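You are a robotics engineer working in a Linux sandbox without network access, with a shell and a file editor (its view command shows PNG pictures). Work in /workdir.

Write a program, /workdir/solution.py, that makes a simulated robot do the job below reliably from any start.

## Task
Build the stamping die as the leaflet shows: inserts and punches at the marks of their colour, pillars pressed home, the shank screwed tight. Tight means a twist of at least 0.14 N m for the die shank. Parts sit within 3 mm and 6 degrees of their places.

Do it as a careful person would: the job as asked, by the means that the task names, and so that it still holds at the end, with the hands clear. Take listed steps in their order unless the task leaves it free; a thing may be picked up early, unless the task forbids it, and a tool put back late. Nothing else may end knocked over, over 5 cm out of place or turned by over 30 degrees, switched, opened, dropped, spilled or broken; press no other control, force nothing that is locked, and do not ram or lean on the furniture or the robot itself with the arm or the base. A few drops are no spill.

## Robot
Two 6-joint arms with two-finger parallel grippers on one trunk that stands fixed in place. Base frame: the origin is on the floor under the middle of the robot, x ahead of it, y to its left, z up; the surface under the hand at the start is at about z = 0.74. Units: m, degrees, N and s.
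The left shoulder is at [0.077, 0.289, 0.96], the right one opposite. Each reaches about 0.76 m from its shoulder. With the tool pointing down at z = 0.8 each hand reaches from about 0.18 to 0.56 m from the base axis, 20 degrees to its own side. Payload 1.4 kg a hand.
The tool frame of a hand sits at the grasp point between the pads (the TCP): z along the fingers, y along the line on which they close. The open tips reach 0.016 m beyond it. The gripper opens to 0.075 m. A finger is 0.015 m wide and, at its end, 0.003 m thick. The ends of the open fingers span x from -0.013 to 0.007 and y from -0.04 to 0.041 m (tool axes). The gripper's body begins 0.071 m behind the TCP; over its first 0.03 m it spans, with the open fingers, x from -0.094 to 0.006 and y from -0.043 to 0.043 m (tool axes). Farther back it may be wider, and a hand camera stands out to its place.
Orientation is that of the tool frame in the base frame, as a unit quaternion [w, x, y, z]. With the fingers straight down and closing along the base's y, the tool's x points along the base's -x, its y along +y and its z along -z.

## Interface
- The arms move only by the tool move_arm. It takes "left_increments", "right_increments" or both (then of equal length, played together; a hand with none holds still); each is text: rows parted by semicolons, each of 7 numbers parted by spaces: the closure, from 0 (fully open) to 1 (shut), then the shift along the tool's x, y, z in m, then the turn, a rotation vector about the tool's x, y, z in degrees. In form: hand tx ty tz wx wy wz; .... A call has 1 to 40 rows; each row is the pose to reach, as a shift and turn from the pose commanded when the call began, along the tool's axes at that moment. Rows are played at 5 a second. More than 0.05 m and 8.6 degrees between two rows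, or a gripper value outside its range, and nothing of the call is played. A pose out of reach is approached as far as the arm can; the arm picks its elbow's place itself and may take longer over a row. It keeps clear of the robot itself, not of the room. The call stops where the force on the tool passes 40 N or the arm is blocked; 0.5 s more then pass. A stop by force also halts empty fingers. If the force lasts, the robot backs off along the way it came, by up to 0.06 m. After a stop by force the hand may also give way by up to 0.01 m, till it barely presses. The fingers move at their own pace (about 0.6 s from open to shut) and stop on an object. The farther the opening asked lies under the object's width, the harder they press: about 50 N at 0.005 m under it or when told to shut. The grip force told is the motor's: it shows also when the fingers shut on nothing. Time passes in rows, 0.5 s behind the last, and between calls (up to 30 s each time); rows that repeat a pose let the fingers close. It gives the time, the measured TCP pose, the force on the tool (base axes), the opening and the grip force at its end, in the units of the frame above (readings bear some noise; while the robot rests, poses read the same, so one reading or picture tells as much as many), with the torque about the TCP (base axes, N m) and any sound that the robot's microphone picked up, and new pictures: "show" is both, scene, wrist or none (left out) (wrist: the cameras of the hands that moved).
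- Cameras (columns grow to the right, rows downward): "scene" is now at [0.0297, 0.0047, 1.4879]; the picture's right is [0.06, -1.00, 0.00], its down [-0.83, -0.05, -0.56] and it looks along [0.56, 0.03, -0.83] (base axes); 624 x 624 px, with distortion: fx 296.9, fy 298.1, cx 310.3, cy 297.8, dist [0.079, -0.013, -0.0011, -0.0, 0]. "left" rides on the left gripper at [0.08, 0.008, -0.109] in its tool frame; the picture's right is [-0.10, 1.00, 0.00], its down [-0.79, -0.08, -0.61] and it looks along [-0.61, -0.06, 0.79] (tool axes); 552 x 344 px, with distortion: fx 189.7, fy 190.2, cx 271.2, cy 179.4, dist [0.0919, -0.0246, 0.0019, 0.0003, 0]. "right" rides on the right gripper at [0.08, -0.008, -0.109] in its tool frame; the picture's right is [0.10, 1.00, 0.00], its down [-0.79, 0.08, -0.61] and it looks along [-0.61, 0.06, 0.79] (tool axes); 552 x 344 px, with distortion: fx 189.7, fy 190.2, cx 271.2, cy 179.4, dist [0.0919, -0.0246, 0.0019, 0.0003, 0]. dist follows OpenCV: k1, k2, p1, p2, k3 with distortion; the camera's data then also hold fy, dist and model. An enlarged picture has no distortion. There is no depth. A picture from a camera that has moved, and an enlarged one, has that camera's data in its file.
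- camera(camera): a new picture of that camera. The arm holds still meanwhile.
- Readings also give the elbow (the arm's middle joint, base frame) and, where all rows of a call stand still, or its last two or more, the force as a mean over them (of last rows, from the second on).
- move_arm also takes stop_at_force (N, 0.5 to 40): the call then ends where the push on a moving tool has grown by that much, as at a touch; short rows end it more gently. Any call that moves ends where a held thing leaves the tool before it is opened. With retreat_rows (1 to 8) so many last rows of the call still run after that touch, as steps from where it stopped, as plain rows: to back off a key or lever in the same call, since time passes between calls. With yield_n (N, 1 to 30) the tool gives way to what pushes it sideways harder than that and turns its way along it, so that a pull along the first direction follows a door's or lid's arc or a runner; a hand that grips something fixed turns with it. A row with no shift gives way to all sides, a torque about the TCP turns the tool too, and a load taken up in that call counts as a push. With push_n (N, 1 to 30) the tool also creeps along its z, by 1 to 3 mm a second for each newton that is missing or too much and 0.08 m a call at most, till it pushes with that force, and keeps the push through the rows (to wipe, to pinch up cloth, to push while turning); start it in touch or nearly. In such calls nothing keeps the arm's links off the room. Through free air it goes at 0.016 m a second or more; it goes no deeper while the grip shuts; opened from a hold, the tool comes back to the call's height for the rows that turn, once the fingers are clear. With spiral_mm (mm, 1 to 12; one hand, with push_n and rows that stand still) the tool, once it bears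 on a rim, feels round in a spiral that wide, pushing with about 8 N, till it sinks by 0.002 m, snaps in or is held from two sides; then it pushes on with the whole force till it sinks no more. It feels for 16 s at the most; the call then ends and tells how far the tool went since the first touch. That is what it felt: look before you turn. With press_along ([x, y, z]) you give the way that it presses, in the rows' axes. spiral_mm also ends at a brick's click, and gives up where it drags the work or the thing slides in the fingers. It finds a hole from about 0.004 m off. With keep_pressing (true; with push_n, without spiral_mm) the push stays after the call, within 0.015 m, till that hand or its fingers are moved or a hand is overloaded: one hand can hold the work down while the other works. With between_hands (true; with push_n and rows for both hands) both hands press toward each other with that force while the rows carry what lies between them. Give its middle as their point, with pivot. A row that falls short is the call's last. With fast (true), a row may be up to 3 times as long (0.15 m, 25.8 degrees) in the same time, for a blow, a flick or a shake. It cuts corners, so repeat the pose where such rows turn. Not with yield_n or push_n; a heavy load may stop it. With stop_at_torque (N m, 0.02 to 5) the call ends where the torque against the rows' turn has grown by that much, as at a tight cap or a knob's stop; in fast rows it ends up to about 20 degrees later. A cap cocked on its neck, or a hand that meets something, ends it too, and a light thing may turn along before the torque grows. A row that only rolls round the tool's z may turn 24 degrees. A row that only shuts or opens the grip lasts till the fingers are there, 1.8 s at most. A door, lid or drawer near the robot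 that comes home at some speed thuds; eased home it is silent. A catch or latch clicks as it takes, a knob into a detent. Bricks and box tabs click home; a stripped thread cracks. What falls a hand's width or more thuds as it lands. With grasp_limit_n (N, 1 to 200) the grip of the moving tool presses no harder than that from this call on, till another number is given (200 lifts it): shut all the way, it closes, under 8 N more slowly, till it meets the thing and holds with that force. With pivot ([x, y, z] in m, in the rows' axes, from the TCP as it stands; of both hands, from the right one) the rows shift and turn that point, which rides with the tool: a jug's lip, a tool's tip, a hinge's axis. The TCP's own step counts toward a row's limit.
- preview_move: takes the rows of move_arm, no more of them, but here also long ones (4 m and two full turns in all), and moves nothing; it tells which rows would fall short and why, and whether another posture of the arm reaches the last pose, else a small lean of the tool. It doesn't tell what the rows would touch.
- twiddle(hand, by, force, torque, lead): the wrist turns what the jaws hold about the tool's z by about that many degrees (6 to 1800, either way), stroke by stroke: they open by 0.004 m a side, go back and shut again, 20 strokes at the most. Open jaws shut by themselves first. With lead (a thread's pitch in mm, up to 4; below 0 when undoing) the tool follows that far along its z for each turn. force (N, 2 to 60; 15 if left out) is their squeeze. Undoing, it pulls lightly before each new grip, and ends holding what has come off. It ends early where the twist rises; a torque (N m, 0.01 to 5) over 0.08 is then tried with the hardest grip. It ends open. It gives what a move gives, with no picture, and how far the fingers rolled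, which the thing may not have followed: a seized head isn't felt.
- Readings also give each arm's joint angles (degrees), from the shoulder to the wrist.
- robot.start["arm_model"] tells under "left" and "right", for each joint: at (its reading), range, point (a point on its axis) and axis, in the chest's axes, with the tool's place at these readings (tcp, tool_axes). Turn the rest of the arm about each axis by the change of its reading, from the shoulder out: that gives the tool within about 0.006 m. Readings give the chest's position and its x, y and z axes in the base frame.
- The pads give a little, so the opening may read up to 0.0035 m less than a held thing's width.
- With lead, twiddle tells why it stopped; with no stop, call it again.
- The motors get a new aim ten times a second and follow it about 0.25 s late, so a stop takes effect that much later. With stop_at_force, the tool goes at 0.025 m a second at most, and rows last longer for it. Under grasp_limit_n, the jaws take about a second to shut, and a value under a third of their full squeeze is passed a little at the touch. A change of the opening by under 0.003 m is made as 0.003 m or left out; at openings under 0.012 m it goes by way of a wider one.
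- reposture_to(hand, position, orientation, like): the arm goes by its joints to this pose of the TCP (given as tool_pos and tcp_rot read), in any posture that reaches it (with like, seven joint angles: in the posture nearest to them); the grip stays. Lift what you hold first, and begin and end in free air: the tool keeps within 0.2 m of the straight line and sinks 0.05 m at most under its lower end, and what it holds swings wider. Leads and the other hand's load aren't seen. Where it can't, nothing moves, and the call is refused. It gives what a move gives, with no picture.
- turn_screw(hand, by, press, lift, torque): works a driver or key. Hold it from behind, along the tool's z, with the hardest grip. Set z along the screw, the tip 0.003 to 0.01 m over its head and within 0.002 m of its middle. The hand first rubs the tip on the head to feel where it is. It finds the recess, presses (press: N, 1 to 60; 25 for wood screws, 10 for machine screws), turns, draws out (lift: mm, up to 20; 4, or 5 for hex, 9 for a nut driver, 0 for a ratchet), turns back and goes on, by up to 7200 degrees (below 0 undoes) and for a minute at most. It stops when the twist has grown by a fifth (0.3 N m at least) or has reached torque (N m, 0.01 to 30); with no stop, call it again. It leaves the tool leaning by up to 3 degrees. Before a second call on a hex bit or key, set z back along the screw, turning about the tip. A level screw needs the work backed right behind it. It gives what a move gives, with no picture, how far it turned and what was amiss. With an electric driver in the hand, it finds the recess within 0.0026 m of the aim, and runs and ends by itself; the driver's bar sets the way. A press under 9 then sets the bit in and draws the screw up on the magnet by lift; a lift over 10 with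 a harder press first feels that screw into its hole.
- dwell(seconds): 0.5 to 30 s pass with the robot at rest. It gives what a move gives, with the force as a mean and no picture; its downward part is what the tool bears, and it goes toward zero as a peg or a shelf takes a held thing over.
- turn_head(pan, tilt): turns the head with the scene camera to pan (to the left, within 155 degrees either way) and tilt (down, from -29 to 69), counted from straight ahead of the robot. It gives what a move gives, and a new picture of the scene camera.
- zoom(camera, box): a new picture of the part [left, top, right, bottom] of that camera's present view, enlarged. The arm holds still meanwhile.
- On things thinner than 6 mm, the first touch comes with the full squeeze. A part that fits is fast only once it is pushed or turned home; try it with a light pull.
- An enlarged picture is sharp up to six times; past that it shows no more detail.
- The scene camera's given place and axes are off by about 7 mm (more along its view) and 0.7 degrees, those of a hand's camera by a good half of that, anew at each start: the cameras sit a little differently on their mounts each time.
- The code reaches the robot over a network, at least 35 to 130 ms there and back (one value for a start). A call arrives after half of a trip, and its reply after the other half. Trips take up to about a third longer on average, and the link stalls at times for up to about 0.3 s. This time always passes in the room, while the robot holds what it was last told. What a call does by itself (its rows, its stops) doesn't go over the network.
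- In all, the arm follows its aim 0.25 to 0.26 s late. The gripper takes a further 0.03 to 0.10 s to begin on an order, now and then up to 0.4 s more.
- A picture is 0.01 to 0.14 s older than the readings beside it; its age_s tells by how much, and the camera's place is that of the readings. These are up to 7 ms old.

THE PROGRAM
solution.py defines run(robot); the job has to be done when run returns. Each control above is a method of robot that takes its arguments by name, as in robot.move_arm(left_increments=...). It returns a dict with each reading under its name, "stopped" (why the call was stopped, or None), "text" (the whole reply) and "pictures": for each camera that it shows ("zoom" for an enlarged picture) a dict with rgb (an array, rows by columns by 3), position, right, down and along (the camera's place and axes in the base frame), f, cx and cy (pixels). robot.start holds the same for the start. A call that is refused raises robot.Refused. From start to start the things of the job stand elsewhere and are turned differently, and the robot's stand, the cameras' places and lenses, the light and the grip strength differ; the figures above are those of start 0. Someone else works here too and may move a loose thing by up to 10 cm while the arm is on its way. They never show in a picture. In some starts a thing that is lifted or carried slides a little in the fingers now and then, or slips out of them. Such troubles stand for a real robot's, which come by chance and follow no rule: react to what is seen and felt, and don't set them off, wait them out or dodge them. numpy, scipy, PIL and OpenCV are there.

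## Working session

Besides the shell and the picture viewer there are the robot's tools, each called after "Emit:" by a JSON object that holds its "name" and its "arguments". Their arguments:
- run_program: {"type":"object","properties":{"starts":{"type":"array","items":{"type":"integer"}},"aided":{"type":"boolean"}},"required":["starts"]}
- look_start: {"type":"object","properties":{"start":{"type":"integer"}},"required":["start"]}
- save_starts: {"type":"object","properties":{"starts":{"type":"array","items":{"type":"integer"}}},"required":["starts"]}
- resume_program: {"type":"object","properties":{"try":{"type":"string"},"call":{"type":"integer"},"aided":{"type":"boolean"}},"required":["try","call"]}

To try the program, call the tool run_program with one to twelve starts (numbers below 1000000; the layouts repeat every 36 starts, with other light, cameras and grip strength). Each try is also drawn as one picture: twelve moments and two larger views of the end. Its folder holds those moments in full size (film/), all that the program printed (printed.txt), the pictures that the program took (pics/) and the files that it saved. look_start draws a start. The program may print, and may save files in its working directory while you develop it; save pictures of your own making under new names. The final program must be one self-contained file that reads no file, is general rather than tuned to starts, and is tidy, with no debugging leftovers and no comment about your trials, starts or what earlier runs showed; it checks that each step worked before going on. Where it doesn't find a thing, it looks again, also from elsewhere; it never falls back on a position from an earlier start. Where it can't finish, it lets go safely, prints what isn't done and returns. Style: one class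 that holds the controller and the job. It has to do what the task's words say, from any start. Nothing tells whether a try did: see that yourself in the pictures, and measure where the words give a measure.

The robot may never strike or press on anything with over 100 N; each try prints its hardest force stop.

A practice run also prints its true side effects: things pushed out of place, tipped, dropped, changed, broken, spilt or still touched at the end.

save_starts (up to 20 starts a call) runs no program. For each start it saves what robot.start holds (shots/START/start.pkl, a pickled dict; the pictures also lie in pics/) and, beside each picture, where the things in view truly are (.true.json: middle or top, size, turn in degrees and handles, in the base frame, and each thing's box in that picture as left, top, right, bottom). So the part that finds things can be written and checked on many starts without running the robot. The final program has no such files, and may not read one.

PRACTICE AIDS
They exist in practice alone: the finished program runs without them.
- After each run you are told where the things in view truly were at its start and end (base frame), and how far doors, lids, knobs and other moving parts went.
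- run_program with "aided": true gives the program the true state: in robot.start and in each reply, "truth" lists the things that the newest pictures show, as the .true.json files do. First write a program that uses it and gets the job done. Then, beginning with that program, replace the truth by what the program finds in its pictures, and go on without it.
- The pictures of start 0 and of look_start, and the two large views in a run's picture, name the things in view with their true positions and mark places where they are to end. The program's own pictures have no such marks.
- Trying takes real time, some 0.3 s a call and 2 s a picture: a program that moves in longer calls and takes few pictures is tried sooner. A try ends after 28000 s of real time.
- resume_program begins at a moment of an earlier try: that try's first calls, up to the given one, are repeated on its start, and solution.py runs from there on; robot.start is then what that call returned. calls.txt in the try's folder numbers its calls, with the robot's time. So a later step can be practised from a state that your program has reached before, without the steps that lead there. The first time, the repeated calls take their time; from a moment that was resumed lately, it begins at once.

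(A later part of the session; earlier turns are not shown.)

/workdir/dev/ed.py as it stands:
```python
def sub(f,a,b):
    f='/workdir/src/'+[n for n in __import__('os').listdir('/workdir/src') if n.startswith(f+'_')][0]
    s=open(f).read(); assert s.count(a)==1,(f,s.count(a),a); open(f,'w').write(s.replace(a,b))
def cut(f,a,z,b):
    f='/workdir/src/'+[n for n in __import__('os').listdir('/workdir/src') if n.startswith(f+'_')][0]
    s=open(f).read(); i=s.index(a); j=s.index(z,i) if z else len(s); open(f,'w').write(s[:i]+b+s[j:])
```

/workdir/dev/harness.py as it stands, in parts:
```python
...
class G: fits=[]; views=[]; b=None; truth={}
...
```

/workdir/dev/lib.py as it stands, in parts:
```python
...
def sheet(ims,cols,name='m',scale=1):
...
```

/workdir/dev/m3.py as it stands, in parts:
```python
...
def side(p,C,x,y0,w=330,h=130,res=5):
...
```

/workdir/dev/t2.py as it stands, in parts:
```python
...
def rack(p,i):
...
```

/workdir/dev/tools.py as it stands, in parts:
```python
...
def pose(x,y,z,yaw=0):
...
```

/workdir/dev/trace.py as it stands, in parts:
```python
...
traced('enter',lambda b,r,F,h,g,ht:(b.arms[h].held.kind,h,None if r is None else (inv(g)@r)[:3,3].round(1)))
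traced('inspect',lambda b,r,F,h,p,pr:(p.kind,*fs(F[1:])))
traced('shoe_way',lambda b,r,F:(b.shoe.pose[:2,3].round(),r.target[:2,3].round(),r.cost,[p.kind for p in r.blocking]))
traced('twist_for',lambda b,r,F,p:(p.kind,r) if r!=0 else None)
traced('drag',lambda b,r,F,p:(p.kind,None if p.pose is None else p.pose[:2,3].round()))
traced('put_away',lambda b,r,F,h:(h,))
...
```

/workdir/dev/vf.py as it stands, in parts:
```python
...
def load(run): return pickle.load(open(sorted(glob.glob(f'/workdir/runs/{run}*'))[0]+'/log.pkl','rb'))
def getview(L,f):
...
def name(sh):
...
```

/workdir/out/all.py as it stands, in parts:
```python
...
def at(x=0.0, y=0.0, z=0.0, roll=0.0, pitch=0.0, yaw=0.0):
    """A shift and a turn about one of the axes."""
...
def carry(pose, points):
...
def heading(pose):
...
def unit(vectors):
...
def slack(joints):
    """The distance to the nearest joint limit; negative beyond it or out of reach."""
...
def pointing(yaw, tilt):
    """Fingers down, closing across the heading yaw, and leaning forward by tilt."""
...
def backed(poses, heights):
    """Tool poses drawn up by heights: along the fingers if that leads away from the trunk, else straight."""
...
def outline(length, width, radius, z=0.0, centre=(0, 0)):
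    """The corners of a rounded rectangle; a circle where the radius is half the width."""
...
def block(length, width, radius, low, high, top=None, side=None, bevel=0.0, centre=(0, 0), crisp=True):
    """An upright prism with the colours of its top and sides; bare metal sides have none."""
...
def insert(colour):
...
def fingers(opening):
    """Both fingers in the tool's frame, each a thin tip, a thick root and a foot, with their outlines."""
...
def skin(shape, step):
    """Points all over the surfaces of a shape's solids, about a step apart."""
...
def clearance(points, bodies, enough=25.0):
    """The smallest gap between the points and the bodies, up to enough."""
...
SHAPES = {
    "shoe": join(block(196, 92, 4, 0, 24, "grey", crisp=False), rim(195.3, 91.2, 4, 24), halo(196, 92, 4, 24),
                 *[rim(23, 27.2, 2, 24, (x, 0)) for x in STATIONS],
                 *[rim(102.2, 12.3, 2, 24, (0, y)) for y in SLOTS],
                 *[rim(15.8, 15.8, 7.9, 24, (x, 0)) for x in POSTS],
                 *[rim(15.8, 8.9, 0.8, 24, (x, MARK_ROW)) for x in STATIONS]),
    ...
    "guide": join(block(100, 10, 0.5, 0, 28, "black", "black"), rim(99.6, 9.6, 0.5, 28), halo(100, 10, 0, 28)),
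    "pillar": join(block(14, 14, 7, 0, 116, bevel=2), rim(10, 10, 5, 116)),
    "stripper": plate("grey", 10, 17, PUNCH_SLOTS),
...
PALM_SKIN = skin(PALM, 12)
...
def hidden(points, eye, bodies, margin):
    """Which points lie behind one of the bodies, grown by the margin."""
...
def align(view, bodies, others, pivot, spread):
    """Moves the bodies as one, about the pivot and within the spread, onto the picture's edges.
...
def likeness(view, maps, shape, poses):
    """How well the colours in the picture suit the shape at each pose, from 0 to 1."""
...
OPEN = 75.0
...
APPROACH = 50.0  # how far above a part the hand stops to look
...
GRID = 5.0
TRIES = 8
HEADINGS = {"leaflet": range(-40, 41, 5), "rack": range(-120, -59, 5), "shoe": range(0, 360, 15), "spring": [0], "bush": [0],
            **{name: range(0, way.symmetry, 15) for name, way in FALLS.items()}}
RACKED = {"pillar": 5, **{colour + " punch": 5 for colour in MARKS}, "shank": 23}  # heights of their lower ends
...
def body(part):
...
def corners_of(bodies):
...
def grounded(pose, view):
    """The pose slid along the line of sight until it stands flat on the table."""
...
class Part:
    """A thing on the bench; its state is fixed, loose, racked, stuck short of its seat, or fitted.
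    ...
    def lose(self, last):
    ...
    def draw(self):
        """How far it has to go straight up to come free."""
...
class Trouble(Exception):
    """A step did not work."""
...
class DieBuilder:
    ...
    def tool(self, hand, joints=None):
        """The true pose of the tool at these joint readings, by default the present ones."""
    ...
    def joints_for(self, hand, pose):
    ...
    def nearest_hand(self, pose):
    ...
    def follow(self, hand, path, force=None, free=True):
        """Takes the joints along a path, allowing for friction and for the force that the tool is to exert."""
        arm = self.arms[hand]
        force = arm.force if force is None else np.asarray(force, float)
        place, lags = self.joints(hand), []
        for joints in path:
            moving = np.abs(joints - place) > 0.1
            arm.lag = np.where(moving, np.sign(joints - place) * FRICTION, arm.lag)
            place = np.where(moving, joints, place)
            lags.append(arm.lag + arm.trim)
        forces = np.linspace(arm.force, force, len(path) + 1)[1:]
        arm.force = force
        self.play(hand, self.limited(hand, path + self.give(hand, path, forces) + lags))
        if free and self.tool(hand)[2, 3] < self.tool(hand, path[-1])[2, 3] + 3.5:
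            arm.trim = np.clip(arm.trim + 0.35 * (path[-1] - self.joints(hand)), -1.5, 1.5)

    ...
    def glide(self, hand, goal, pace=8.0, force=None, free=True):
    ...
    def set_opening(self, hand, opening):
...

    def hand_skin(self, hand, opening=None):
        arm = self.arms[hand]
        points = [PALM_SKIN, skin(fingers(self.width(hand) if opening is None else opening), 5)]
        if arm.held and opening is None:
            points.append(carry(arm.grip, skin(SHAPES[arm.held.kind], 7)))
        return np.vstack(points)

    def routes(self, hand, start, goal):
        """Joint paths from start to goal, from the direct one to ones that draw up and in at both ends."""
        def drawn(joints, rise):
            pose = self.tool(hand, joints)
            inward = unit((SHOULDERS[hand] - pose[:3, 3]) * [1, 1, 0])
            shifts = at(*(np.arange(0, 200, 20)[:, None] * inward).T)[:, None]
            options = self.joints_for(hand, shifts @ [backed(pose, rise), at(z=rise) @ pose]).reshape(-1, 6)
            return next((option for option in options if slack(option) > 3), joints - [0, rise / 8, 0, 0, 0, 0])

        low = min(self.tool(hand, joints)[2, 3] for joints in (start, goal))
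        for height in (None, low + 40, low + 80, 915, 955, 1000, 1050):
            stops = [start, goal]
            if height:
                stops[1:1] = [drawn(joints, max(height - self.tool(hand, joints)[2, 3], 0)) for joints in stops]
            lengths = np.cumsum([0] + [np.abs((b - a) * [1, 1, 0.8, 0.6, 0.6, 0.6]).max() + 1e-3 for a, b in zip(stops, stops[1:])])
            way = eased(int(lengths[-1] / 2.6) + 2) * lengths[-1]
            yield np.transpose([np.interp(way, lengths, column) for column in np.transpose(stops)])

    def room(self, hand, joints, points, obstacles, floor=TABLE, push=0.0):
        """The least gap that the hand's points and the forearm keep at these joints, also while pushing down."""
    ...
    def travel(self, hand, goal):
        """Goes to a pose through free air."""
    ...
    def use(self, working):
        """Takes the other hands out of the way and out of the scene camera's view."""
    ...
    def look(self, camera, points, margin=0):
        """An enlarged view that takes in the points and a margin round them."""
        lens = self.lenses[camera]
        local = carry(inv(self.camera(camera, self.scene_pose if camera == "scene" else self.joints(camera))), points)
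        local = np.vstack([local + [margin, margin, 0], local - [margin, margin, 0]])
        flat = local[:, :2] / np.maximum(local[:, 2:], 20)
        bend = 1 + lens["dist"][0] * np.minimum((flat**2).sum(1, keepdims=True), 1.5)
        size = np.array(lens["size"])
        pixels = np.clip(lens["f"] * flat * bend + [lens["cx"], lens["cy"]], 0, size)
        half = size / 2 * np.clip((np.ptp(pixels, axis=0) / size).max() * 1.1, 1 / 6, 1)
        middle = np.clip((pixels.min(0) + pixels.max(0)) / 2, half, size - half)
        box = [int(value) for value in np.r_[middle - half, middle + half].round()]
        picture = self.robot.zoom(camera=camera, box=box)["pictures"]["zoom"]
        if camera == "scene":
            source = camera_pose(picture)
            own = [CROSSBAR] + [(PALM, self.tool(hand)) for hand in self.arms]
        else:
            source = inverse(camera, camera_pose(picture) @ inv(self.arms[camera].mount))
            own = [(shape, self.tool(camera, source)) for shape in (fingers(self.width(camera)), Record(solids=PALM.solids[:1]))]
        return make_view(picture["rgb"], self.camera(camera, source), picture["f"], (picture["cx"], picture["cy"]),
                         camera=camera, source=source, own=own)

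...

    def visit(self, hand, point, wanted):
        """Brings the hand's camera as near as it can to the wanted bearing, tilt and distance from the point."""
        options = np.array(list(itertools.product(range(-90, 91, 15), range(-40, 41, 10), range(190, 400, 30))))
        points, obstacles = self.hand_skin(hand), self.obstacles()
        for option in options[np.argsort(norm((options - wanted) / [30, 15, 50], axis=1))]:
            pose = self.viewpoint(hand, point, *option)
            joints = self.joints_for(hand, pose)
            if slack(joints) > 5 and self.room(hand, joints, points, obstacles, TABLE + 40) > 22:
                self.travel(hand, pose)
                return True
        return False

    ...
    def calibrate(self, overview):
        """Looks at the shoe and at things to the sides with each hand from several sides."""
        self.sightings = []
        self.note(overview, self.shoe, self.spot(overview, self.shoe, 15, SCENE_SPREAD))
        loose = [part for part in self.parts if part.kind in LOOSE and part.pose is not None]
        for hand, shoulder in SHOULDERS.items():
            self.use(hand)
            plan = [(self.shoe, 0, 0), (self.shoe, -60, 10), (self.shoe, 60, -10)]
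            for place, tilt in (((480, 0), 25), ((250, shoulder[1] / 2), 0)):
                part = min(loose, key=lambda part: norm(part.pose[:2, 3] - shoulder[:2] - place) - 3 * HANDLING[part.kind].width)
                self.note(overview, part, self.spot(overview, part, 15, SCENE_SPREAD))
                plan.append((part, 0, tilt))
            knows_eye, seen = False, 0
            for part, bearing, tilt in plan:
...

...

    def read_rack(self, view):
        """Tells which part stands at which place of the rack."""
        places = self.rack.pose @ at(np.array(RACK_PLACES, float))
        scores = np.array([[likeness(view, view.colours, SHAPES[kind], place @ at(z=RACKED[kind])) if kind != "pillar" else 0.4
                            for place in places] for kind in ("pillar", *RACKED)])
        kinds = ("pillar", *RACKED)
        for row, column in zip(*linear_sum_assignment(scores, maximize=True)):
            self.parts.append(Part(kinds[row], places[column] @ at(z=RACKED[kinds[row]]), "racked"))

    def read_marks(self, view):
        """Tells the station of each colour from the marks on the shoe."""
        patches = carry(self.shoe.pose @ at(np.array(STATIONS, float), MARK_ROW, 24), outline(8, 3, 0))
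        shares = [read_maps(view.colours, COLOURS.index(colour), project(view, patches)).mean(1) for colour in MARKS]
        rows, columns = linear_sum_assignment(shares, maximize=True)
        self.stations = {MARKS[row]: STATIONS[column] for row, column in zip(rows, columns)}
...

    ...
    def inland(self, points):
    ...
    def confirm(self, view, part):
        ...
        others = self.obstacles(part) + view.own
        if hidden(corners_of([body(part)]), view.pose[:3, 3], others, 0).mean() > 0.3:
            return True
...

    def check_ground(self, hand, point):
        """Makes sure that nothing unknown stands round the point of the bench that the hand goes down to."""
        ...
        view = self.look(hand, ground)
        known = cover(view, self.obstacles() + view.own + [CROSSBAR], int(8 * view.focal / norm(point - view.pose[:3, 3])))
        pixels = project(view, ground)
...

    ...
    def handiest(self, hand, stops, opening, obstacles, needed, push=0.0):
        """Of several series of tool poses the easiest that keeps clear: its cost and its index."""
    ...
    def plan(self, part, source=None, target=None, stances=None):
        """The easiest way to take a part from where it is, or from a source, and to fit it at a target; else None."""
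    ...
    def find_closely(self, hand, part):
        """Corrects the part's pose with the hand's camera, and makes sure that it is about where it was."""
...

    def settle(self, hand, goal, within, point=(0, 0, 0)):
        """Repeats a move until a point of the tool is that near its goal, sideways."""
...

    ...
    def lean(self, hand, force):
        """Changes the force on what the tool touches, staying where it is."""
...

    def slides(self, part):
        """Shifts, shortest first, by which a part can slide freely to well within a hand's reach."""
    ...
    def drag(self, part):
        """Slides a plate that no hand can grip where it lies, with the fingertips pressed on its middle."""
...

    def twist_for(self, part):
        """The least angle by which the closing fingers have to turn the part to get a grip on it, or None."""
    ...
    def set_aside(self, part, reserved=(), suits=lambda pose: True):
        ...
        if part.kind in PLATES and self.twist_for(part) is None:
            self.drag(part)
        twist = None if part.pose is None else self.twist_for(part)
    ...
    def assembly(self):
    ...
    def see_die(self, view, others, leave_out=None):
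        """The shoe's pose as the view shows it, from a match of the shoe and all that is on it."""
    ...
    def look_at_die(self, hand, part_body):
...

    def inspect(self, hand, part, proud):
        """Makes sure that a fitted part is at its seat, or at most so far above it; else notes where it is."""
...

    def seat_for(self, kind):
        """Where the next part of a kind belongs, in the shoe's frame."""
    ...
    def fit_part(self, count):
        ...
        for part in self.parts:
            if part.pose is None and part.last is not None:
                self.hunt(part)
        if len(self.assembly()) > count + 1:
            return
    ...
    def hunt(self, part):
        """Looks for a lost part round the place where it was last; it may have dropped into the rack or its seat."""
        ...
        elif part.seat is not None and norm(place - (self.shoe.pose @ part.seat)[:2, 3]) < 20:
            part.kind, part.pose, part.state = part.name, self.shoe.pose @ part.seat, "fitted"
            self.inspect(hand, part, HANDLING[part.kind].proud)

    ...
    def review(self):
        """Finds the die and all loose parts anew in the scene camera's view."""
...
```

View /workdir/out/m.png

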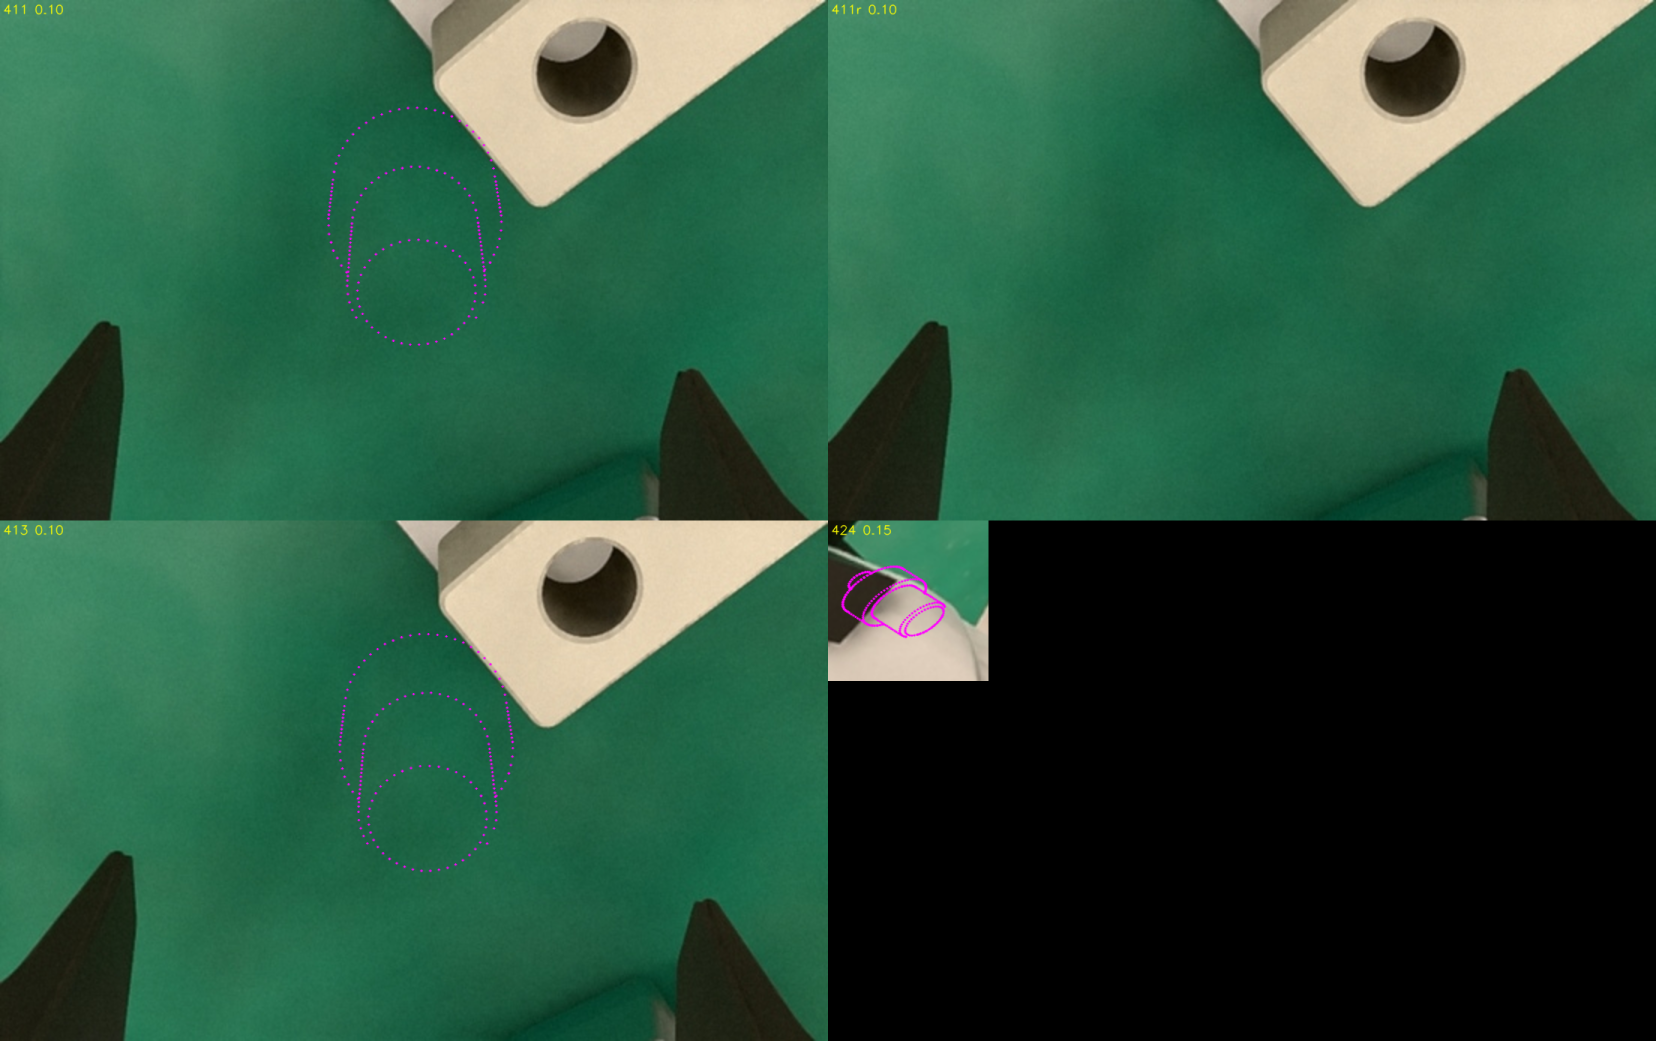

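```bash
cd /workdir; ls runs/044_start4/ | head -40 | tr '\n' ' '; python3 - <<'E'
import sys; sys.path.insert(0,'dev')
from off import *
import glob
for f in sorted(glob.glob('runs/044_start*')):
    n=min(int(s.split('_')[-1][:-4]) for s in glob.glob(f+'/state_*'))
    b=load(f[5:],n)
    print(f,n,b.rack.pose[:2,3].round(),round(heading(b.rack.pose)),[(p.name[:3],round(p.pose[1,3])) for p in b.parts if p.state=='racked'])
E
python3 dev/vf.py 044_start4 l 0 240 | grep rack
```

```text
calls.txt film film.png log.pkl pics printed.txt solution.py state_121.pkl state_160.pkl state_187.pkl state_209.pkl state_243.pkl state_264.pkl state_283.pkl state_322.pkl state_345.pkl state_367.pkl state_397.pkl state_42.pkl state_422.pkl state_449.pkl state_474.pkl state_499.pkl state_521.pkl state_543.pkl state_580.pkl state_627.pkl state_75.pkl state_96.pkl trace.txt runs/044_start17 40 [531. -84.] -90 [('pil', 42), ('pil', 0), ('red', -126), ('yel', -42), ('blu', -168), ('gre', -84), ('sha', -210)]
runs/044_start2 47 [ 434. -343.] -90 [('pil', -217), ('pil', -259), ('red', -385), ('yel', -301), ('blu', -427), ('gre', -343), ('sha', -469)]
runs/044_start36 42 [ 542. -240.] -90 [('pil', -114), ('pil', -156), ('red', -282), ('yel', -198), ('blu', -324), ('gre', -240), ('sha', -366)]
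runs/044_start37 40 [493. -86.] -90 [('pil', 40), ('pil', -2), ('red', -128), ('yel', -44), ('blu', -170), ('gre', -86), ('sha', -212)]
runs/044_start39 40 [ 489. -296.] -90 [('pil', -170), ('pil', -212), ('red', -338), ('yel', -254), ('blu', -380), ('gre', -296), ('sha', -422)]
runs/044_start4 42 [ 490. -150.] -90 [('pil', -108), ('pil', -66), ('red', -234), ('yel', -150), ('blu', -276), ('gre', -192), ('sha', -24)]
runs/044_start41 41 [ 488. -286.] -90 [('pil', -160), ('pil', -202), ('red', -328), ('yel', -244), ('blu', -370), ('gre', -286), ('sha', -412)]
runs/044_start9 41 [ 492. -191.] -90 [('pil', -65), ('pil', -107), ('red', -233), ('yel', -149), ('blu', -275), ('gre', -191), ('sha', -317)]
4 call 8 scene match rack 1 0.75 [ 0.43  3.34  6.41 -0.03 -0.05  2.87]
5 call 8 scene match rack 1 0.75 [ 0.83  3.6   6.64 -0.01 -0.08  2.9 ]
6 call 8 scene match rack 1 0.75 [ 0.61  3.32  6.43 -0.03 -0.06  2.87]
7 call 8 scene match rack 1 0.71 [-7.05  6.72  6.86 -0.03  0.26 -4.95]
128 call 42 scene match rack 1 0.7 [-0.74  3.71  8.31 -0.11 -0.14  2.75]
129 call 42 scene match rack 1 0.58 [ 1.96  5.15 12.52 -0.1  -0.05  0.48]
130 call 42 scene match rack 1 0.67 [-7.69  4.55 10.24 -0.22  0.16 -3.27]
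131 call 42 scene match rack 1 0.58 [ 1.34  5.34 12.45 -0.1  -0.05  0.63]
186 call 42 scene match rack 1 0.61 [ 0.69  0.66  4.56 -0.06 -0.15  0.08]
187 call 42 scene match rack 1 0.59 [-1.18  3.68 10.38 -0.2   0.21 -4.67]
188 call 42 scene match rack 1 0.58 [-1.1   3.38 10.38 -0.2   0.2  -4.94]
189 call 42 scene match rack 1 0.6 [-1.8   2.58  5.82 -0.07 -0.16  2.43]
```

```bash
cd /workdir; python3 - <<'E'
import sys; sys.path.insert(0,'dev')
from vf import *
L=load('044_start4'); f=L['fits'][186]; v=getview(L,f); B=[(s,f['move']@p) for s,p in f['bodies']]
print(v.rgb.shape)
im=draw(v,B,f['others'],k=1); sheet([im],1,scale=.8)
for i in (128,129,130,131,186,187,188,189):
    f=L['fits'][i]; print(i,f['pivot'][:3,3].round(),(f['move']@f['pivot'])[:3,3].round(),f['support'])
E
```

```text
(564, 1734, 3)
128 [ 481. -188.  740.] [ 485. -188.  748.] 0.7029497857422022
129 [ 477. -140.  740.] [ 482. -142.  753.] 0.5798676299045948
130 [ 480. -200.  740.] [ 484. -192.  750.] 0.6701681644323637
131 [ 477. -141.  740.] [ 482. -142.  752.] 0.5792108905259166
186 [ 487. -149.  740.] [ 487. -149.  745.] 0.6078159678037931
187 [ 480. -228.  740.] [ 484. -226.  750.] 0.5852818824447599
188 [ 480. -228.  740.] [ 484. -227.  750.] 0.5750447687823549
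189 [ 484. -145.  740.] [ 486. -143.  746.] 0.6002394722022668
```

View /workdir/out/m.png

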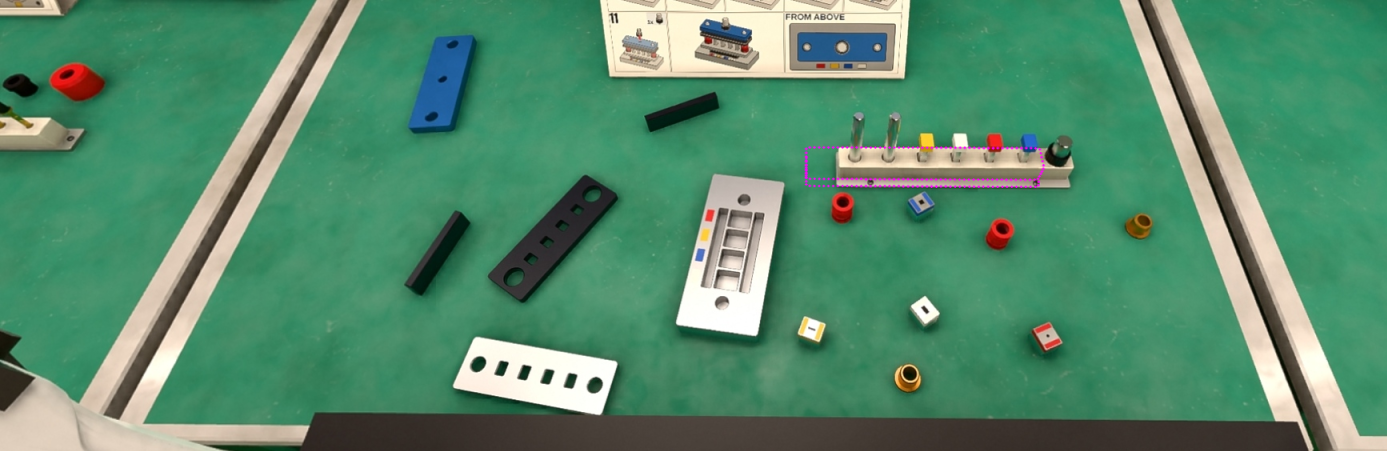

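```bash
cd /workdir; python3 - <<'E'
import sys; sys.path.insert(0,'dev')
from ed import *
sub('b','''block(14, 14, 7, 0, 116, bevel=2)''','''block(14, 14, 7, 0, 116, side="any", bevel=2)''')
cut('e','    def read_rack(','    def read_marks(','''    def read_rack(self, view):
        """Tells which part stands at which place of the rack; the parts also fix the rack's pose along its length."""
        kinds, racks = ("pillar", *RACKED), self.rack.pose @ at(np.arange(-60.0, 61, 3))
        slots = at(np.array(RACK_PLACES, float), z=np.array([[RACKED[kind]] for kind in kinds]))
        scores = np.stack([likeness(view, view.colours, SHAPES[kind], racks[:, None] @ row)
                           for kind, row in zip(kinds, slots)], 1)
        choices = [linear_sum_assignment(table, maximize=True) for table in scores]
        best = np.argmax([table[choice].sum() for table, choice in zip(scores, choices)])
        rack, slots = racks[best], slots[choices[best]]
        bodies = [(SHAPES["rack"], rack)] + [(SHAPES[kind], rack @ slot) for kind, slot in zip(kinds, slots)]
        self.rack.pose = grounded(align(view, bodies, view.own, rack, (3, 3, 5, 0.7, 0.7, 1)).move @ rack, view)
        self.parts += [Part(kind, self.rack.pose @ slot, "racked") for kind, slot in zip(kinds, slots)]

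''')
sub('e','''            own = [CROSSBAR] + [(PALM, self.tool(hand)) for hand in self.arms]''','''            own = [(PALM, self.tool(hand)) for hand in self.arms]''')
sub('e','''camera=camera, source=source, own=own)''','''camera=camera, source=source, own=own + [CROSSBAR])''')
sub('e','''self.obstacles() + view.own + [CROSSBAR], int(''','''self.obstacles() + view.own, int(''')
sub('e','''.mean() > 0.3:''','''.mean() > 0.15:''')
sub('e','''    def visit(self, hand, point, wanted):''','''    def sees(self, hand, pose, points):
        """Whether the hand's camera has the points clear of the trunk, with the tool at this pose."""
        return hidden(points, (pose @ self.arms[hand].eye)[:3, 3], [CROSSBAR], 0).mean() < 0.15

    def visit(self, hand, point, wanted):''')
sub('e','''            if slack(joints) > 5 and self.room(hand, joints, points, obstacles, TABLE + 40) > 22:''','''            if (slack(joints) > 5 and self.sees(hand, pose, point + outline(24, 24, 12))
                    and self.room(hand, joints, points, obstacles, TABLE + 40) > 22):''')
sub('f','''    def settle(self''','''    def approach(self, hand, part, grip):
        """Looks at the part closely and brings the open hand above a pose that is given in the part's frame."""
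        self.use(hand)
        self.arms[hand].opening = OPEN
        above = backed(part.pose @ grip, APPROACH)
        direct = self.sees(hand, above, corners_of([body(part)])) or not self.visit(hand, part.pose[:3, 3], (0, 0, 190))
        if direct:
            self.travel(hand, above)
        self.find_closely(hand, part)
        if part.state == "loose" and not self.failures:
            self.check_ground(hand, part.pose[:3, 3])
        if not direct:
            self.travel(hand, backed(part.pose @ grip, APPROACH))

    def settle(self''')
sub('f','''        self.use(hand)
        arm.opening = OPEN
        self.travel(hand, backed(part.pose @ at(yaw=plan.twist) @ plan.grip, APPROACH))
        self.find_closely(hand, part)
        if part.state == "loose" and not self.failures:
            self.check_ground(hand, part.pose[:3, 3])
        part.pose''','''        self.approach(hand, part, at(yaw=plan.twist) @ plan.grip)
        part.pose''')
cut('f','    def slides(','    def twist_for(','''    def tows(self, part):
        """Ways to tow a plate by an end hole to well within reach, shortest first: the hole's place and its shift."""
        points, obstacles, found = skin(SHAPES[part.kind], 10), self.obstacles(part), []
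        shore = min(self.inland(carry(part.pose, points)), 10)
        for end, bearing in itertools.product((0, 180), range(-100, 101, 20)):
            hole = at(yaw=end) @ at(POSTS[1])
            start = towed = part.pose @ hole
            way, good = (start @ at(yaw=bearing))[:3, 0], 0
            for length in range(10, 200, 10):
                drawbar = TRAIL * towed[:3, 0] + 10 * way
                towed = at(*(start[:3, 3] + length * way), yaw=np.degrees(np.arctan2(drawbar[1], drawbar[0])))
                pose = towed @ at(POSTS[0])
                if clearance(carry(pose, points), obstacles) < 5 or self.inland(carry(pose, points)) < shore:
                    break
                good = good + 1 if self.plan(part, pose) else 0
                if good == 3:
                    found.append(Record(hole=hole[:3, 3], shift=length * way, pose=pose))
                    break
        return sorted(found, key=lambda tow: norm(tow.shift))

    def tow(self, part):
        """Pulls a plate that no hand can grip where it lies, with the shut fingertips in one of its holes."""
        hand = self.nearest_hand(part.pose)
        yaws, tilts = np.array(list(itertools.product(range(0, 360, 15), range(-10, 56, 5)))).T
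        for tow in self.tows(part):
            hooks = at(*tow.hole + HANDLING[part.kind].height * UP) @ pointing(yaws, tilts) @ at(1.5, 0, -11)
            starts = part.pose @ hooks
            stops = np.stack([starts, backed(starts, APPROACH), at(*tow.shift) @ starts], 1)
            _, best = self.handiest(hand, stops, 0, self.obstacles(part), 2.5, 4)
            if best is not None:
                break
        else:
            raise Trouble(f"the {part.kind} cannot be reached")
        self.approach(hand, part, hooks[best])
        self.set_opening(hand, 0)
        goal = part.pose @ hooks[best]
        self.glide(hand, at(z=12) @ goal)
        self.settle(hand, at(z=12) @ goal, 1.3)
        self.glide(hand, goal, 4, -2 * UP, False)
        self.lean(hand, 3 * unit(tow.shift) - 3 * UP)
        self.glide(hand, at(*tow.shift) @ goal, 5, free=False)
        self.lean(hand, np.zeros(3))
        self.glide(hand, at(z=30) @ self.tool(hand), 5)
        part.pose = tow.pose
        self.review()

''')
sub('f','self.drag(part)','self.tow(part)')
sub('d','''TRIES = 8
''','''TRIES = 8
TRAIL = 105.0  # how far behind the hole a towed plate has its pivot
''')
cut('g','    def inspect(','    def seat_for(','''    def seated(self, hand, part, proud):
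        """Whether a part is at its seat, or at most so far above it; else notes that it is stuck or lost."""
        self.set_opening(hand, OPEN)
        part.state = "fitted"
        view = self.look_at_die(hand, body(part))
        shoe = self.see_die(view, [body(part)], part)
        others = [(SHAPES[other.kind], shoe @ other.seat) for other in self.assembly() if other is not part] + view.own
        shape, seat, fits = SHAPES[part.kind], shoe @ part.seat, []
        for rise, spread in [(0, (0.5, 0.5, 3, 0.4, 0.4, 0.4))] + [(rise, (1.5, 1.5, 4, 2, 4, 1)) for rise in (8, 18)]:
            pose = seat @ at(z=rise)
            fit = align(view, [(shape, pose)], others, pose, spread)
            fits.append((fit.support - (rise > 0) * 0.12, fit.move @ pose))
            if fit.support > 0.6:
                break
        support, pose = max(fits, key=lambda fit: fit[0])
        if support < 0.33:
            part.lose(part.pose)
        elif (corners_of([(shape, pose)]) - corners_of([(shape, seat)]))[:, 2].max() > proud:
            part.state, part.pose = "stuck", self.shoe.pose @ inv(shoe) @ pose
        return part.state == "fitted"

    def seated_aslant(self, hand, part, proud):
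        """The same, seen from one side."""
        seat = self.shoe.pose @ part.seat
        part.pose = seat if part.pose is None else part.pose
        self.visit(hand, seat[:3, 3] + HANDLING[part.kind].height * UP, (self.random.uniform(-80, 80), 10, 190))
        return self.seated(hand, part, proud)

    def inspect(self, hand, part, proud):
        if not self.seated(hand, part, proud) and not self.seated_aslant(hand, part, proud):
            raise Trouble(f"the {part.name} is not at its seat")

''')
sub('g','''            if part.pose is None and part.last is not None:
                self.hunt(part)
''','''            if part.state == "stuck":
                self.seated_aslant(self.nearest_hand(part.pose), part, HANDLING[part.kind].proud)
            if part.pose is None and part.last is not None:
                self.hunt(part)
''')
sub('g','''            part.kind, part.pose, part.state = part.name, self.shoe.pose @ part.seat, "fitted"
            self.inspect(hand, part, HANDLING[part.kind].proud)''','''            part.kind = part.name
            self.seated_aslant(hand, part, HANDLING[part.kind].proud)''')
E
sed -i "s/traced('drag'/traced('tow'/; s/traced('inspect',lambda b,r,F,h,p,pr:(p.kind,/traced('seated',lambda b,r,F,h,p,pr:(p.kind,r,/" dev/trace.py; sed -i 's/inspect \.\*\\\] s\.\*\\\] s/seated .* False/; s/|drag|/|tow |/' dev/sm; cat dev/sm | tail -1 | cut -c100-400
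python3 - <<'E'
import sys; sys.path.insert(0,'dev')
from vf import *
from off import load as ld
T={'17':(540,-90),'2':(440,-340),'36':(540,-240),'37':(490,-90),'39':(490,-290),'4':(490,-190),'41':(490,-290),'9':(490,-190)}
for s,t in T.items():
    r='044_start'+s; n=min(int(x.split('_')[-1][:-4]) for x in glob.glob('runs/'+r+'/state_*')); b=ld(r,n); G.b=b; b.robot=Record(n=0)
    L=load(r); f=[f for f in L['fits'] if name(f['bodies'][0][0])=='rack'][-1]; v=getview(L,f)
    old=b.rack.pose[:2,3].round(); P=b.rack.pose.copy()
    for d in (0,):
        b.rack.pose=P@at(d); b.parts=[p for p in b.parts if p.state!='racked']; t0=time.time(); b.read_rack(v)
        print(s,t,old,b.rack.pose[:2,3].round(1),round(heading(b.rack.pose),1),round(G.fits[-1]['support'],2),[(p.name[:3],round(p.pose[1,3]-b.rack.pose[1,3])) for p in b.parts if p.state=='racked'],round(time.time()-t0,1))
E
```

```text
 -c1-150)"; sed 's/np.float64//g; s/  */ /g' $d/trace.txt | grep -E "!!|enter .*(None|[1-9]\.[0-9]?)|seated .* False|TEXT|overlook \['|review \['|seek \['|fmt|press [a-z ]* False|twist_for|tow |put_away" | grep -v -E "heard: snap$|stops so far: [0-9]+$|!! play stopped" | cut -c1-${2:-170} | head -${3
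17 (540, -90) [531. -84.] [531.5 -84.8] -89.7 0.74 [('pil', 126), ('pil', 84), ('red', -42), ('yel', 42), ('blu', -84), ('gre', 0), ('sha', -126)] 0.1
2 (440, -340) [ 434. -343.] [ 434.  -342.1] -89.5 0.7 [('pil', 126), ('pil', 84), ('red', -42), ('yel', 42), ('blu', -84), ('gre', 0), ('sha', -126)] 0.1
36 (540, -240) [ 542. -240.] [ 542.  -240.7] -90.1 0.75 [('pil', 126), ('pil', 84), ('red', -42), ('yel', 42), ('blu', -84), ('gre', 0), ('sha', -126)] 0.1
37 (490, -90) [493. -86.] [492.8 -86.7] -89.8 0.71 [('pil', 126), ('pil', 84), ('red', -42), ('yel', 42), ('blu', -84), ('gre', 0), ('sha', -126)] 0.1
39 (490, -290) [ 489. -296.] [ 489.9 -296.6] -90.8 0.71 [('pil', 126), ('pil', 84), ('red', -42), ('yel', 42), ('blu', -84), ('gre', 0), ('sha', -126)] 0.1
4 (490, -190) [ 490. -150.] [ 490.  -189.3] -90.1 0.73 [('pil', 84), ('pil', 126), ('red', -42), ('yel', 42), ('blu', -84), ('gre', 0), ('sha', -126)] 0.1
41 (490, -290) [ 488. -286.] [ 487.8 -286.2] -90.0 0.73 [('pil', 84), ('pil', 126), ('red', -42), ('yel', 42), ('blu', -84), ('gre', 0), ('sha', -126)] 0.1
9 (490, -190) [ 492. -191.] [ 492.1 -191.9] -90.2 0.71 [('pil', 84), ('pil', 126), ('red', -42), ('yel', 42), ('blu', -84), ('gre', 0), ('sha', -126)] 0.1
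```

```bash
cd /workdir; ALL=1 dev/tg 044_start39 152 168 130 | tail -22; dev/tg 044_start39 168 215 | head -12; dev/tg 044_start39 338 362 170;  ALL=1 dev/tg 044_start39 426 435 130; echo; ALL=1 dev/tg 044_start36 226 236 130
```

```text
[152 t309 f229] glide [ 2.2 0.8 -0.1] C 43.9
[152 t309 f229] enter blue insert right [3.4 0. 0. ]
[153 t310 f229] glide [1. 2.1 1.5] C 40.5
[154 t311 f229] lean [-0. -0. -4.] [367.1 -14.3 779.7] [0.8, -0.1, 5.1]
[154 t311 f229] press blue insert True '' 4.0 [ 1. -0.4 0.8]
[155 t312 f229] lean [0. 0. 0.] [367.4 -14.2 780.8] [1.0, 0.9, -0.8]
[157 t315 f229] glide [-0.5 0.2 0.5] 73.4
[159 t316 f230] see_die [-0.7 0.4 -0.1 0.4 -0. 0. ] s0.71
[159 t316 f231] inspect blue insert [-0.1 -0.2 0.2 0.1 0. 0. ] s0.79
[159 t316 f231] == STEP fit_part 2 True fail 0
[159 t316 f231] !! travel there is no free way to a pose
[160 t319 f231] glide [0. 0.7 1.1] C 98.0
[163 t331 f231] travel [-1.3 0.7 0.1] 
[163 t331 f231] free_hands
[166 t331 f242] review [] [] [ 0.7 -0.1 0.5 -0.3 -0.1 -0.3] s0.80 11
[166 t331 f242] !! travel there is no free way to a pose
[166 t331 f242] free_hands
[169 t331 f253] review [] [] [-0.1 -0.2 0.4 -0.3 -0.1 -0. ] s0.79 11
[172 t344 f270] find_closely grey insert [ 422.1 -226. 740.5] [0.91, 0.91, 0.91, 0.42, 0.43, 0.37, 0.55, 0.28, 0.55, 0.66, 0.64, 0.65, 0.45, 0.6, 0.59
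[176 t350 f270] grasp grey insert w 20.1
[177 t351 f270] landing grey insert [ 424. -140. 740.] [ 26. 40. 99. 37. -11. -63.]
[185 t373 f287] find_closely grey insert [ 420.9 -135.3 741.4] [0.81, 0.81, 0.81, 0.81, 0.81, 0.47, 0.54, 0.52, 0.39, 0.43, 0.46, 0.47, 0.31, 0.47, 0.
[188 t378 f287] grasp grey insert w 24.1
[192 t387 f290] see_grip [ 1.9 -0.9 0.1 -0. 0. -0.1] s0.84 [-1.2 -0.8 -4.3 0. -0.3 -0.1] s0.80 [-5.3 -0.3 -6.5 0. -2.4 0. ] s0.66
[340 t619 f338] !! play stopped in row 1 (left hand): the held thing left the tool; the commanded pose is now the measured one
[341 t620 f338] regain left False
[349 t633 f358] review ['stripper'] [] [ 1.8 0.4 1.4 -0.4 -0.1 0.2] s0.37 20
[357 t654 f360] inspect stripper [ 0.2 -0.2 0.9 -0. 0. 0.1] s0.71
[357 t654 f360] hunt stripper fitted [367. -1. 776.]
[357 t654 f360] == STEP fit_part 8 True fail 1
[427 t787 f393] travel [ 2.9 -1.5 7.3] 
[428 t787 f398] find_closely bush [ 621.2 -342.8 740.1] [0.81, 0.81, 0.81, 0.81, 0.81]
[430 t789 f398] glide [ 1.1 -2.4 6.9] 51.3
[431 t791 f398] glide [ 2.1 -1.2 6.9] 33.3
[432 t792 f398] glide [ 1.6 -1.2 5.2] 31.6
[433 t793 f398] glide [ 0.7 -1.5 4.6] 31.0
[434 t794 f398] glide [ 3. -1.3 5.4] 31.8
[434 t794 f398] !! grasp the fingers do not get down to the bush
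[435 t795 f398] glide [ 1.5 -0.6 3.2] C 65.0

[226 t454 f282] see_grip [-1.8 -0.8 -0.9 0.4 -0.6 -0.3] s0.77 [-1.6 -1.4 -1. 0. -0.2 -0.3] s0.71 [-2.3 -1.9 -2.6 -0.2 -1.2 -0.3] s
[226 t454 f283] see_die [ 0.9 0.3 0.5 -0.1 0.1 -0.1] s0.69
[227 t455 f283] glide [-1.3 1. -2.6] 66.1
[228 t456 f283] glide [ 1.1 -0.2 -0.2] 63.5
[229 t457 f283] glide [ 0. -1. -0.4] 63.3
[230 t458 f283] glide [ 1.3 0.3 -0. ] 63.6
[231 t459 f283] glide [ 0.1 -2.2 0.2] 63.9
[232 t461 f283] glide [ 0.9 -0.8 6.9] C 56.6
[232 t461 f283] enter guide left [ 0. -0. 0.]
[233 t462 f283] glide [-0.1 -1.8 11.7] C 56.3
[234 t463 f283] lean [-0. -0. -4.] [353.2 -6. 796. ] [1.1, -0.4, 4.6]
[234 t463 f283] press guide False '' 4.0 [-0.1 -1.4 11.3]
[235 t464 f283] glide [-0.9 -0.3 -1.6] C 75.1
[236 t465 f283] travel [0.6 0.1 0.4] 
```

```bash
cd /workdir; dev/tg 044_start9 40 135 190 | head -32; dev/tg 044_start9 255 300 170
```

```text
[41 t116 f185] overlook [] ['pillar', 'pillar', 'red punch', 'yellow punch', 'blue punch', 'grey punch', 'shank']
[41 t116 f185] read_marks 1.0 {'red': -39, 'yellow': -13, 'blue': 13, 'grey': 39}
[41 t116 f185] seek [] 0
[41 t116 f185] == STEP survey True fail 0
[41 t116 f185] shoe_way [469. 91.] [320. 20.] 4.0 ['bush', 'yellow insert']
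[44 t136 f189] !! find_closely the bush is not where it was
[50 t148 f213] review [] [] [-0.5 -0.4 1.1 -0. -0. -0. ] s0.83 24
[50 t148 f213] shoe_way [469. 91.] [320. 20.] 4.0 ['bush', 'yellow insert']
[54 t164 f226] find_closely bush [429.5 -32.2 739.7] [0.81, 0.82, 0.81, 0.82, 0.82, 0.35, 0.3, 0.34, 0.35, 0.49, 0.48, 0.4, 0.48]
[57 t170 f226] grasp bush w 19.6
[58 t171 f226] landing bush [ 424. -120. 740.] [20. 42. 99. 39. -2. 92.]
[70 t209 f242] find_closely yellow insert [325.3 31.7 741.2] [0.89, 0.89, 0.89, 0.89, 0.51, 0.4, 0.4, 0.4, 0.72, 0.72, 0.57, 0.58, 0.51, 0.51, 0.52, 0.57]
[73 t214 f242] grasp yellow insert w 20.2
[74 t215 f242] landing yellow insert [244. -60. 740.] [-54. 43. 96. 42. 7. -81.]
[82 t235 f247] find_closely shoe [471.3 92.9 739.5] [0.74, 0.56, 0.58, 0.74, 0.74]
[86 t241 f247] grasp shoe w 33.2
[97 t263 f286] review ['yellow insert'] [] [-1.2 0.5 -0.6 -0.1 0.8 -0.1] s0.77 39
[97 t263 f286] == STEP bring_shoe True fail 1
[100 t277 f290] hunt yellow insert loose [245. -56. 740.]
[102 t283 f295] find_closely red insert [ 411.4 -244.9 739.7] [0.93, 0.93, 0.93, 0.93, 0.92]
[106 t288 f295] grasp red insert w 24.2
[108 t291 f295] !! play stopped in row 7 (right hand): the held thing left the tool; the commanded pose is now the measured one
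[109 t292 f295] regain right False
[117 t304 f349] review ['yellow insert'] [('red insert on its side', ([ 435., -273.]))] [-0.7 -0.2 1.1 -0.1 -0. 0.1] s0.78 54
[120 t319 f365] hunt yellow insert loose [244. -57. 740.]
[120 t319 f365] shoe_way [328. 20.] [328. 20.] 0.04 []
[122 t324 f377] find_closely red insert on its side [ 435.9 -275.8 739. ] [0.67, 0.51, 0.35, 0.35, 0.5, 0.57, 0.45, 0.47, 0.58, 0.67, 0.67, 0.4]
[125 t329 f377] grasp red insert on its side w 20.4
[126 t331 f377] landing red insert on its side [ 444. -380. 740.] [ -7. 39. 104. 33. 23. 79.]
[133 t344 f393] find_closely red insert on its side [ 438.7 -377.4 735.1] [0.8, 0.66, 0.66, 0.66, 0.44, 0.7, 0.68, 0.52, 0.81, 0.81, 0.8, 0.46, 0.76, 0.73, 0.72, 0.59]
[255 t566 f454] grasp guide w 9.6
[257 t569 f454] !! play stopped in row 5 (left hand): the held thing left the tool; the commanded pose is now the measured one
[258 t570 f454] regain left False
[266 t584 f486] review ['guide'] [] [-1.1 0.9 1.6 -0.2 0.1 -0.3] s0.68 32
[269 t600 f498] hunt guide on its side loose [222. 188. 740.]
[271 t605 f511] find_closely guide on its side [219.6 188.9 741.4] [0.88, 0.44, 0.42, 0.42, 0.42, 0.91, 0.91, 0.88, 0.88, 0.5, 0.49, 0.5, 0.5]
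[274 t611 f511] grasp guide on its side w 27.6
[275 t612 f511] landing guide on its side [404. 100. 740.] [-30. 69. 52. 74. 2. 3.]
[284 t632 f520] find_closely guide on its side [408.4 95.3 738.7] [0.76, 0.29, 0.42, 0.42, 0.3, 0.88, 0.76, 0.8, 0.76]
[287 t637 f520] grasp guide on its side w 27.2
[288 t638 f520] landing guide on end [404. 100. 740.] [ -8. 38. 118. 18. 41. -97.]
[294 t656 f520] turn_over guide on end None
[297 t664 f533] find_closely guide on end [405.4 98.5 739.4] [0.89, 0.52, 0.5, 0.5, 0.47, 0.59, 0.59, 0.59, 0.58, 0.88, 0.88, 0.82, 0.81]
```

```bash
cd /workdir; python3 - <<'E'
import sys; sys.path.insert(0,'dev')
from ed import *
sub('d','path[-1])[2, 3] + 3.5:','path[-1])[2, 3] + 8:')
cut('d','    def hand_skin(','    def routes(','''    def hand_skin(self, hand, opening=None):
        """Points all over the hand and what it holds, or over the empty hand at some opening."""
        arm = self.arms[hand]
        if opening is None and arm.held:
            return np.vstack([self.hand_skin(hand, arm.span), carry(arm.grip, skin(SHAPES[arm.held.kind], 7))])
        return np.vstack([PALM_SKIN, skin(fingers(arm.opening if opening is None else opening), 5)])

''')
cut('f','    def approach(','    def settle(','''    def approach(self, hand, part, grip, opening):
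        """Looks at the part closely and brings the hand, so far open, above a pose given in the part's frame."""
        arm, above = self.arms[hand], backed(part.pose @ grip, APPROACH)
        self.use(hand)
        arm.opening = OPEN
        direct = (self.sees(hand, above, corners_of([body(part)]))
                  and self.room(hand, self.joints_for(hand, above), self.hand_skin(hand), self.obstacles()) > 4)
        if direct:
            self.travel(hand, above)
        elif not self.visit(hand, part.pose[:3, 3], (0, 0, 190)):
            raise Trouble(f"there is no view of the {part.name}")
        self.find_closely(hand, part)
        if part.state == "loose" and not self.failures:
            self.check_ground(hand, part.pose[:3, 3])
        arm.opening = opening
        if not direct:
            self.travel(hand, backed(part.pose @ grip, APPROACH))

''')
sub('f','''at(yaw=plan.twist) @ plan.grip)
        part.pose = part.pose @ at(yaw=plan.twist)
        goal = part.pose @ plan.grip
        arm.opening = plan.opening + abs(plan.twist) * 0.7
''','''at(yaw=plan.twist) @ plan.grip, plan.opening + abs(plan.twist) * 0.7)
        part.pose = part.pose @ at(yaw=plan.twist)
        goal = part.pose @ plan.grip
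''')
sub('f','''        self.approach(hand, part, hooks[best])
        self.set_opening(hand, 0)
''','''        self.approach(hand, part, hooks[best], 0)
''')
E
python3 dev/lib.py; grep -n "hand_skin" src/*.py | cut -c1-140
```

```text
src/d_robot.py:282:    def hand_skin(self, hand, opening=None):
src/d_robot.py:286:            return np.vstack([self.hand_skin(hand, arm.span), carry(arm.grip, skin(SHAPES[arm.held.kind], 7))])
src/d_robot.py:323:        points, obstacles = self.hand_skin(hand), self.obstacles()
src/d_robot.py:340:        points, obstacles = self.hand_skin(hand), self.obstacles()
src/e_look.py:92:        points, obstacles = self.hand_skin(hand), self.obstacles()
src/f_handle.py:7:        points, best = self.hand_skin(hand, opening), (np.inf, None)
src/f_handle.py:74:                  and self.room(hand, self.joints_for(hand, above), self.hand_skin(hand), self.obstacles()) > 4)
```

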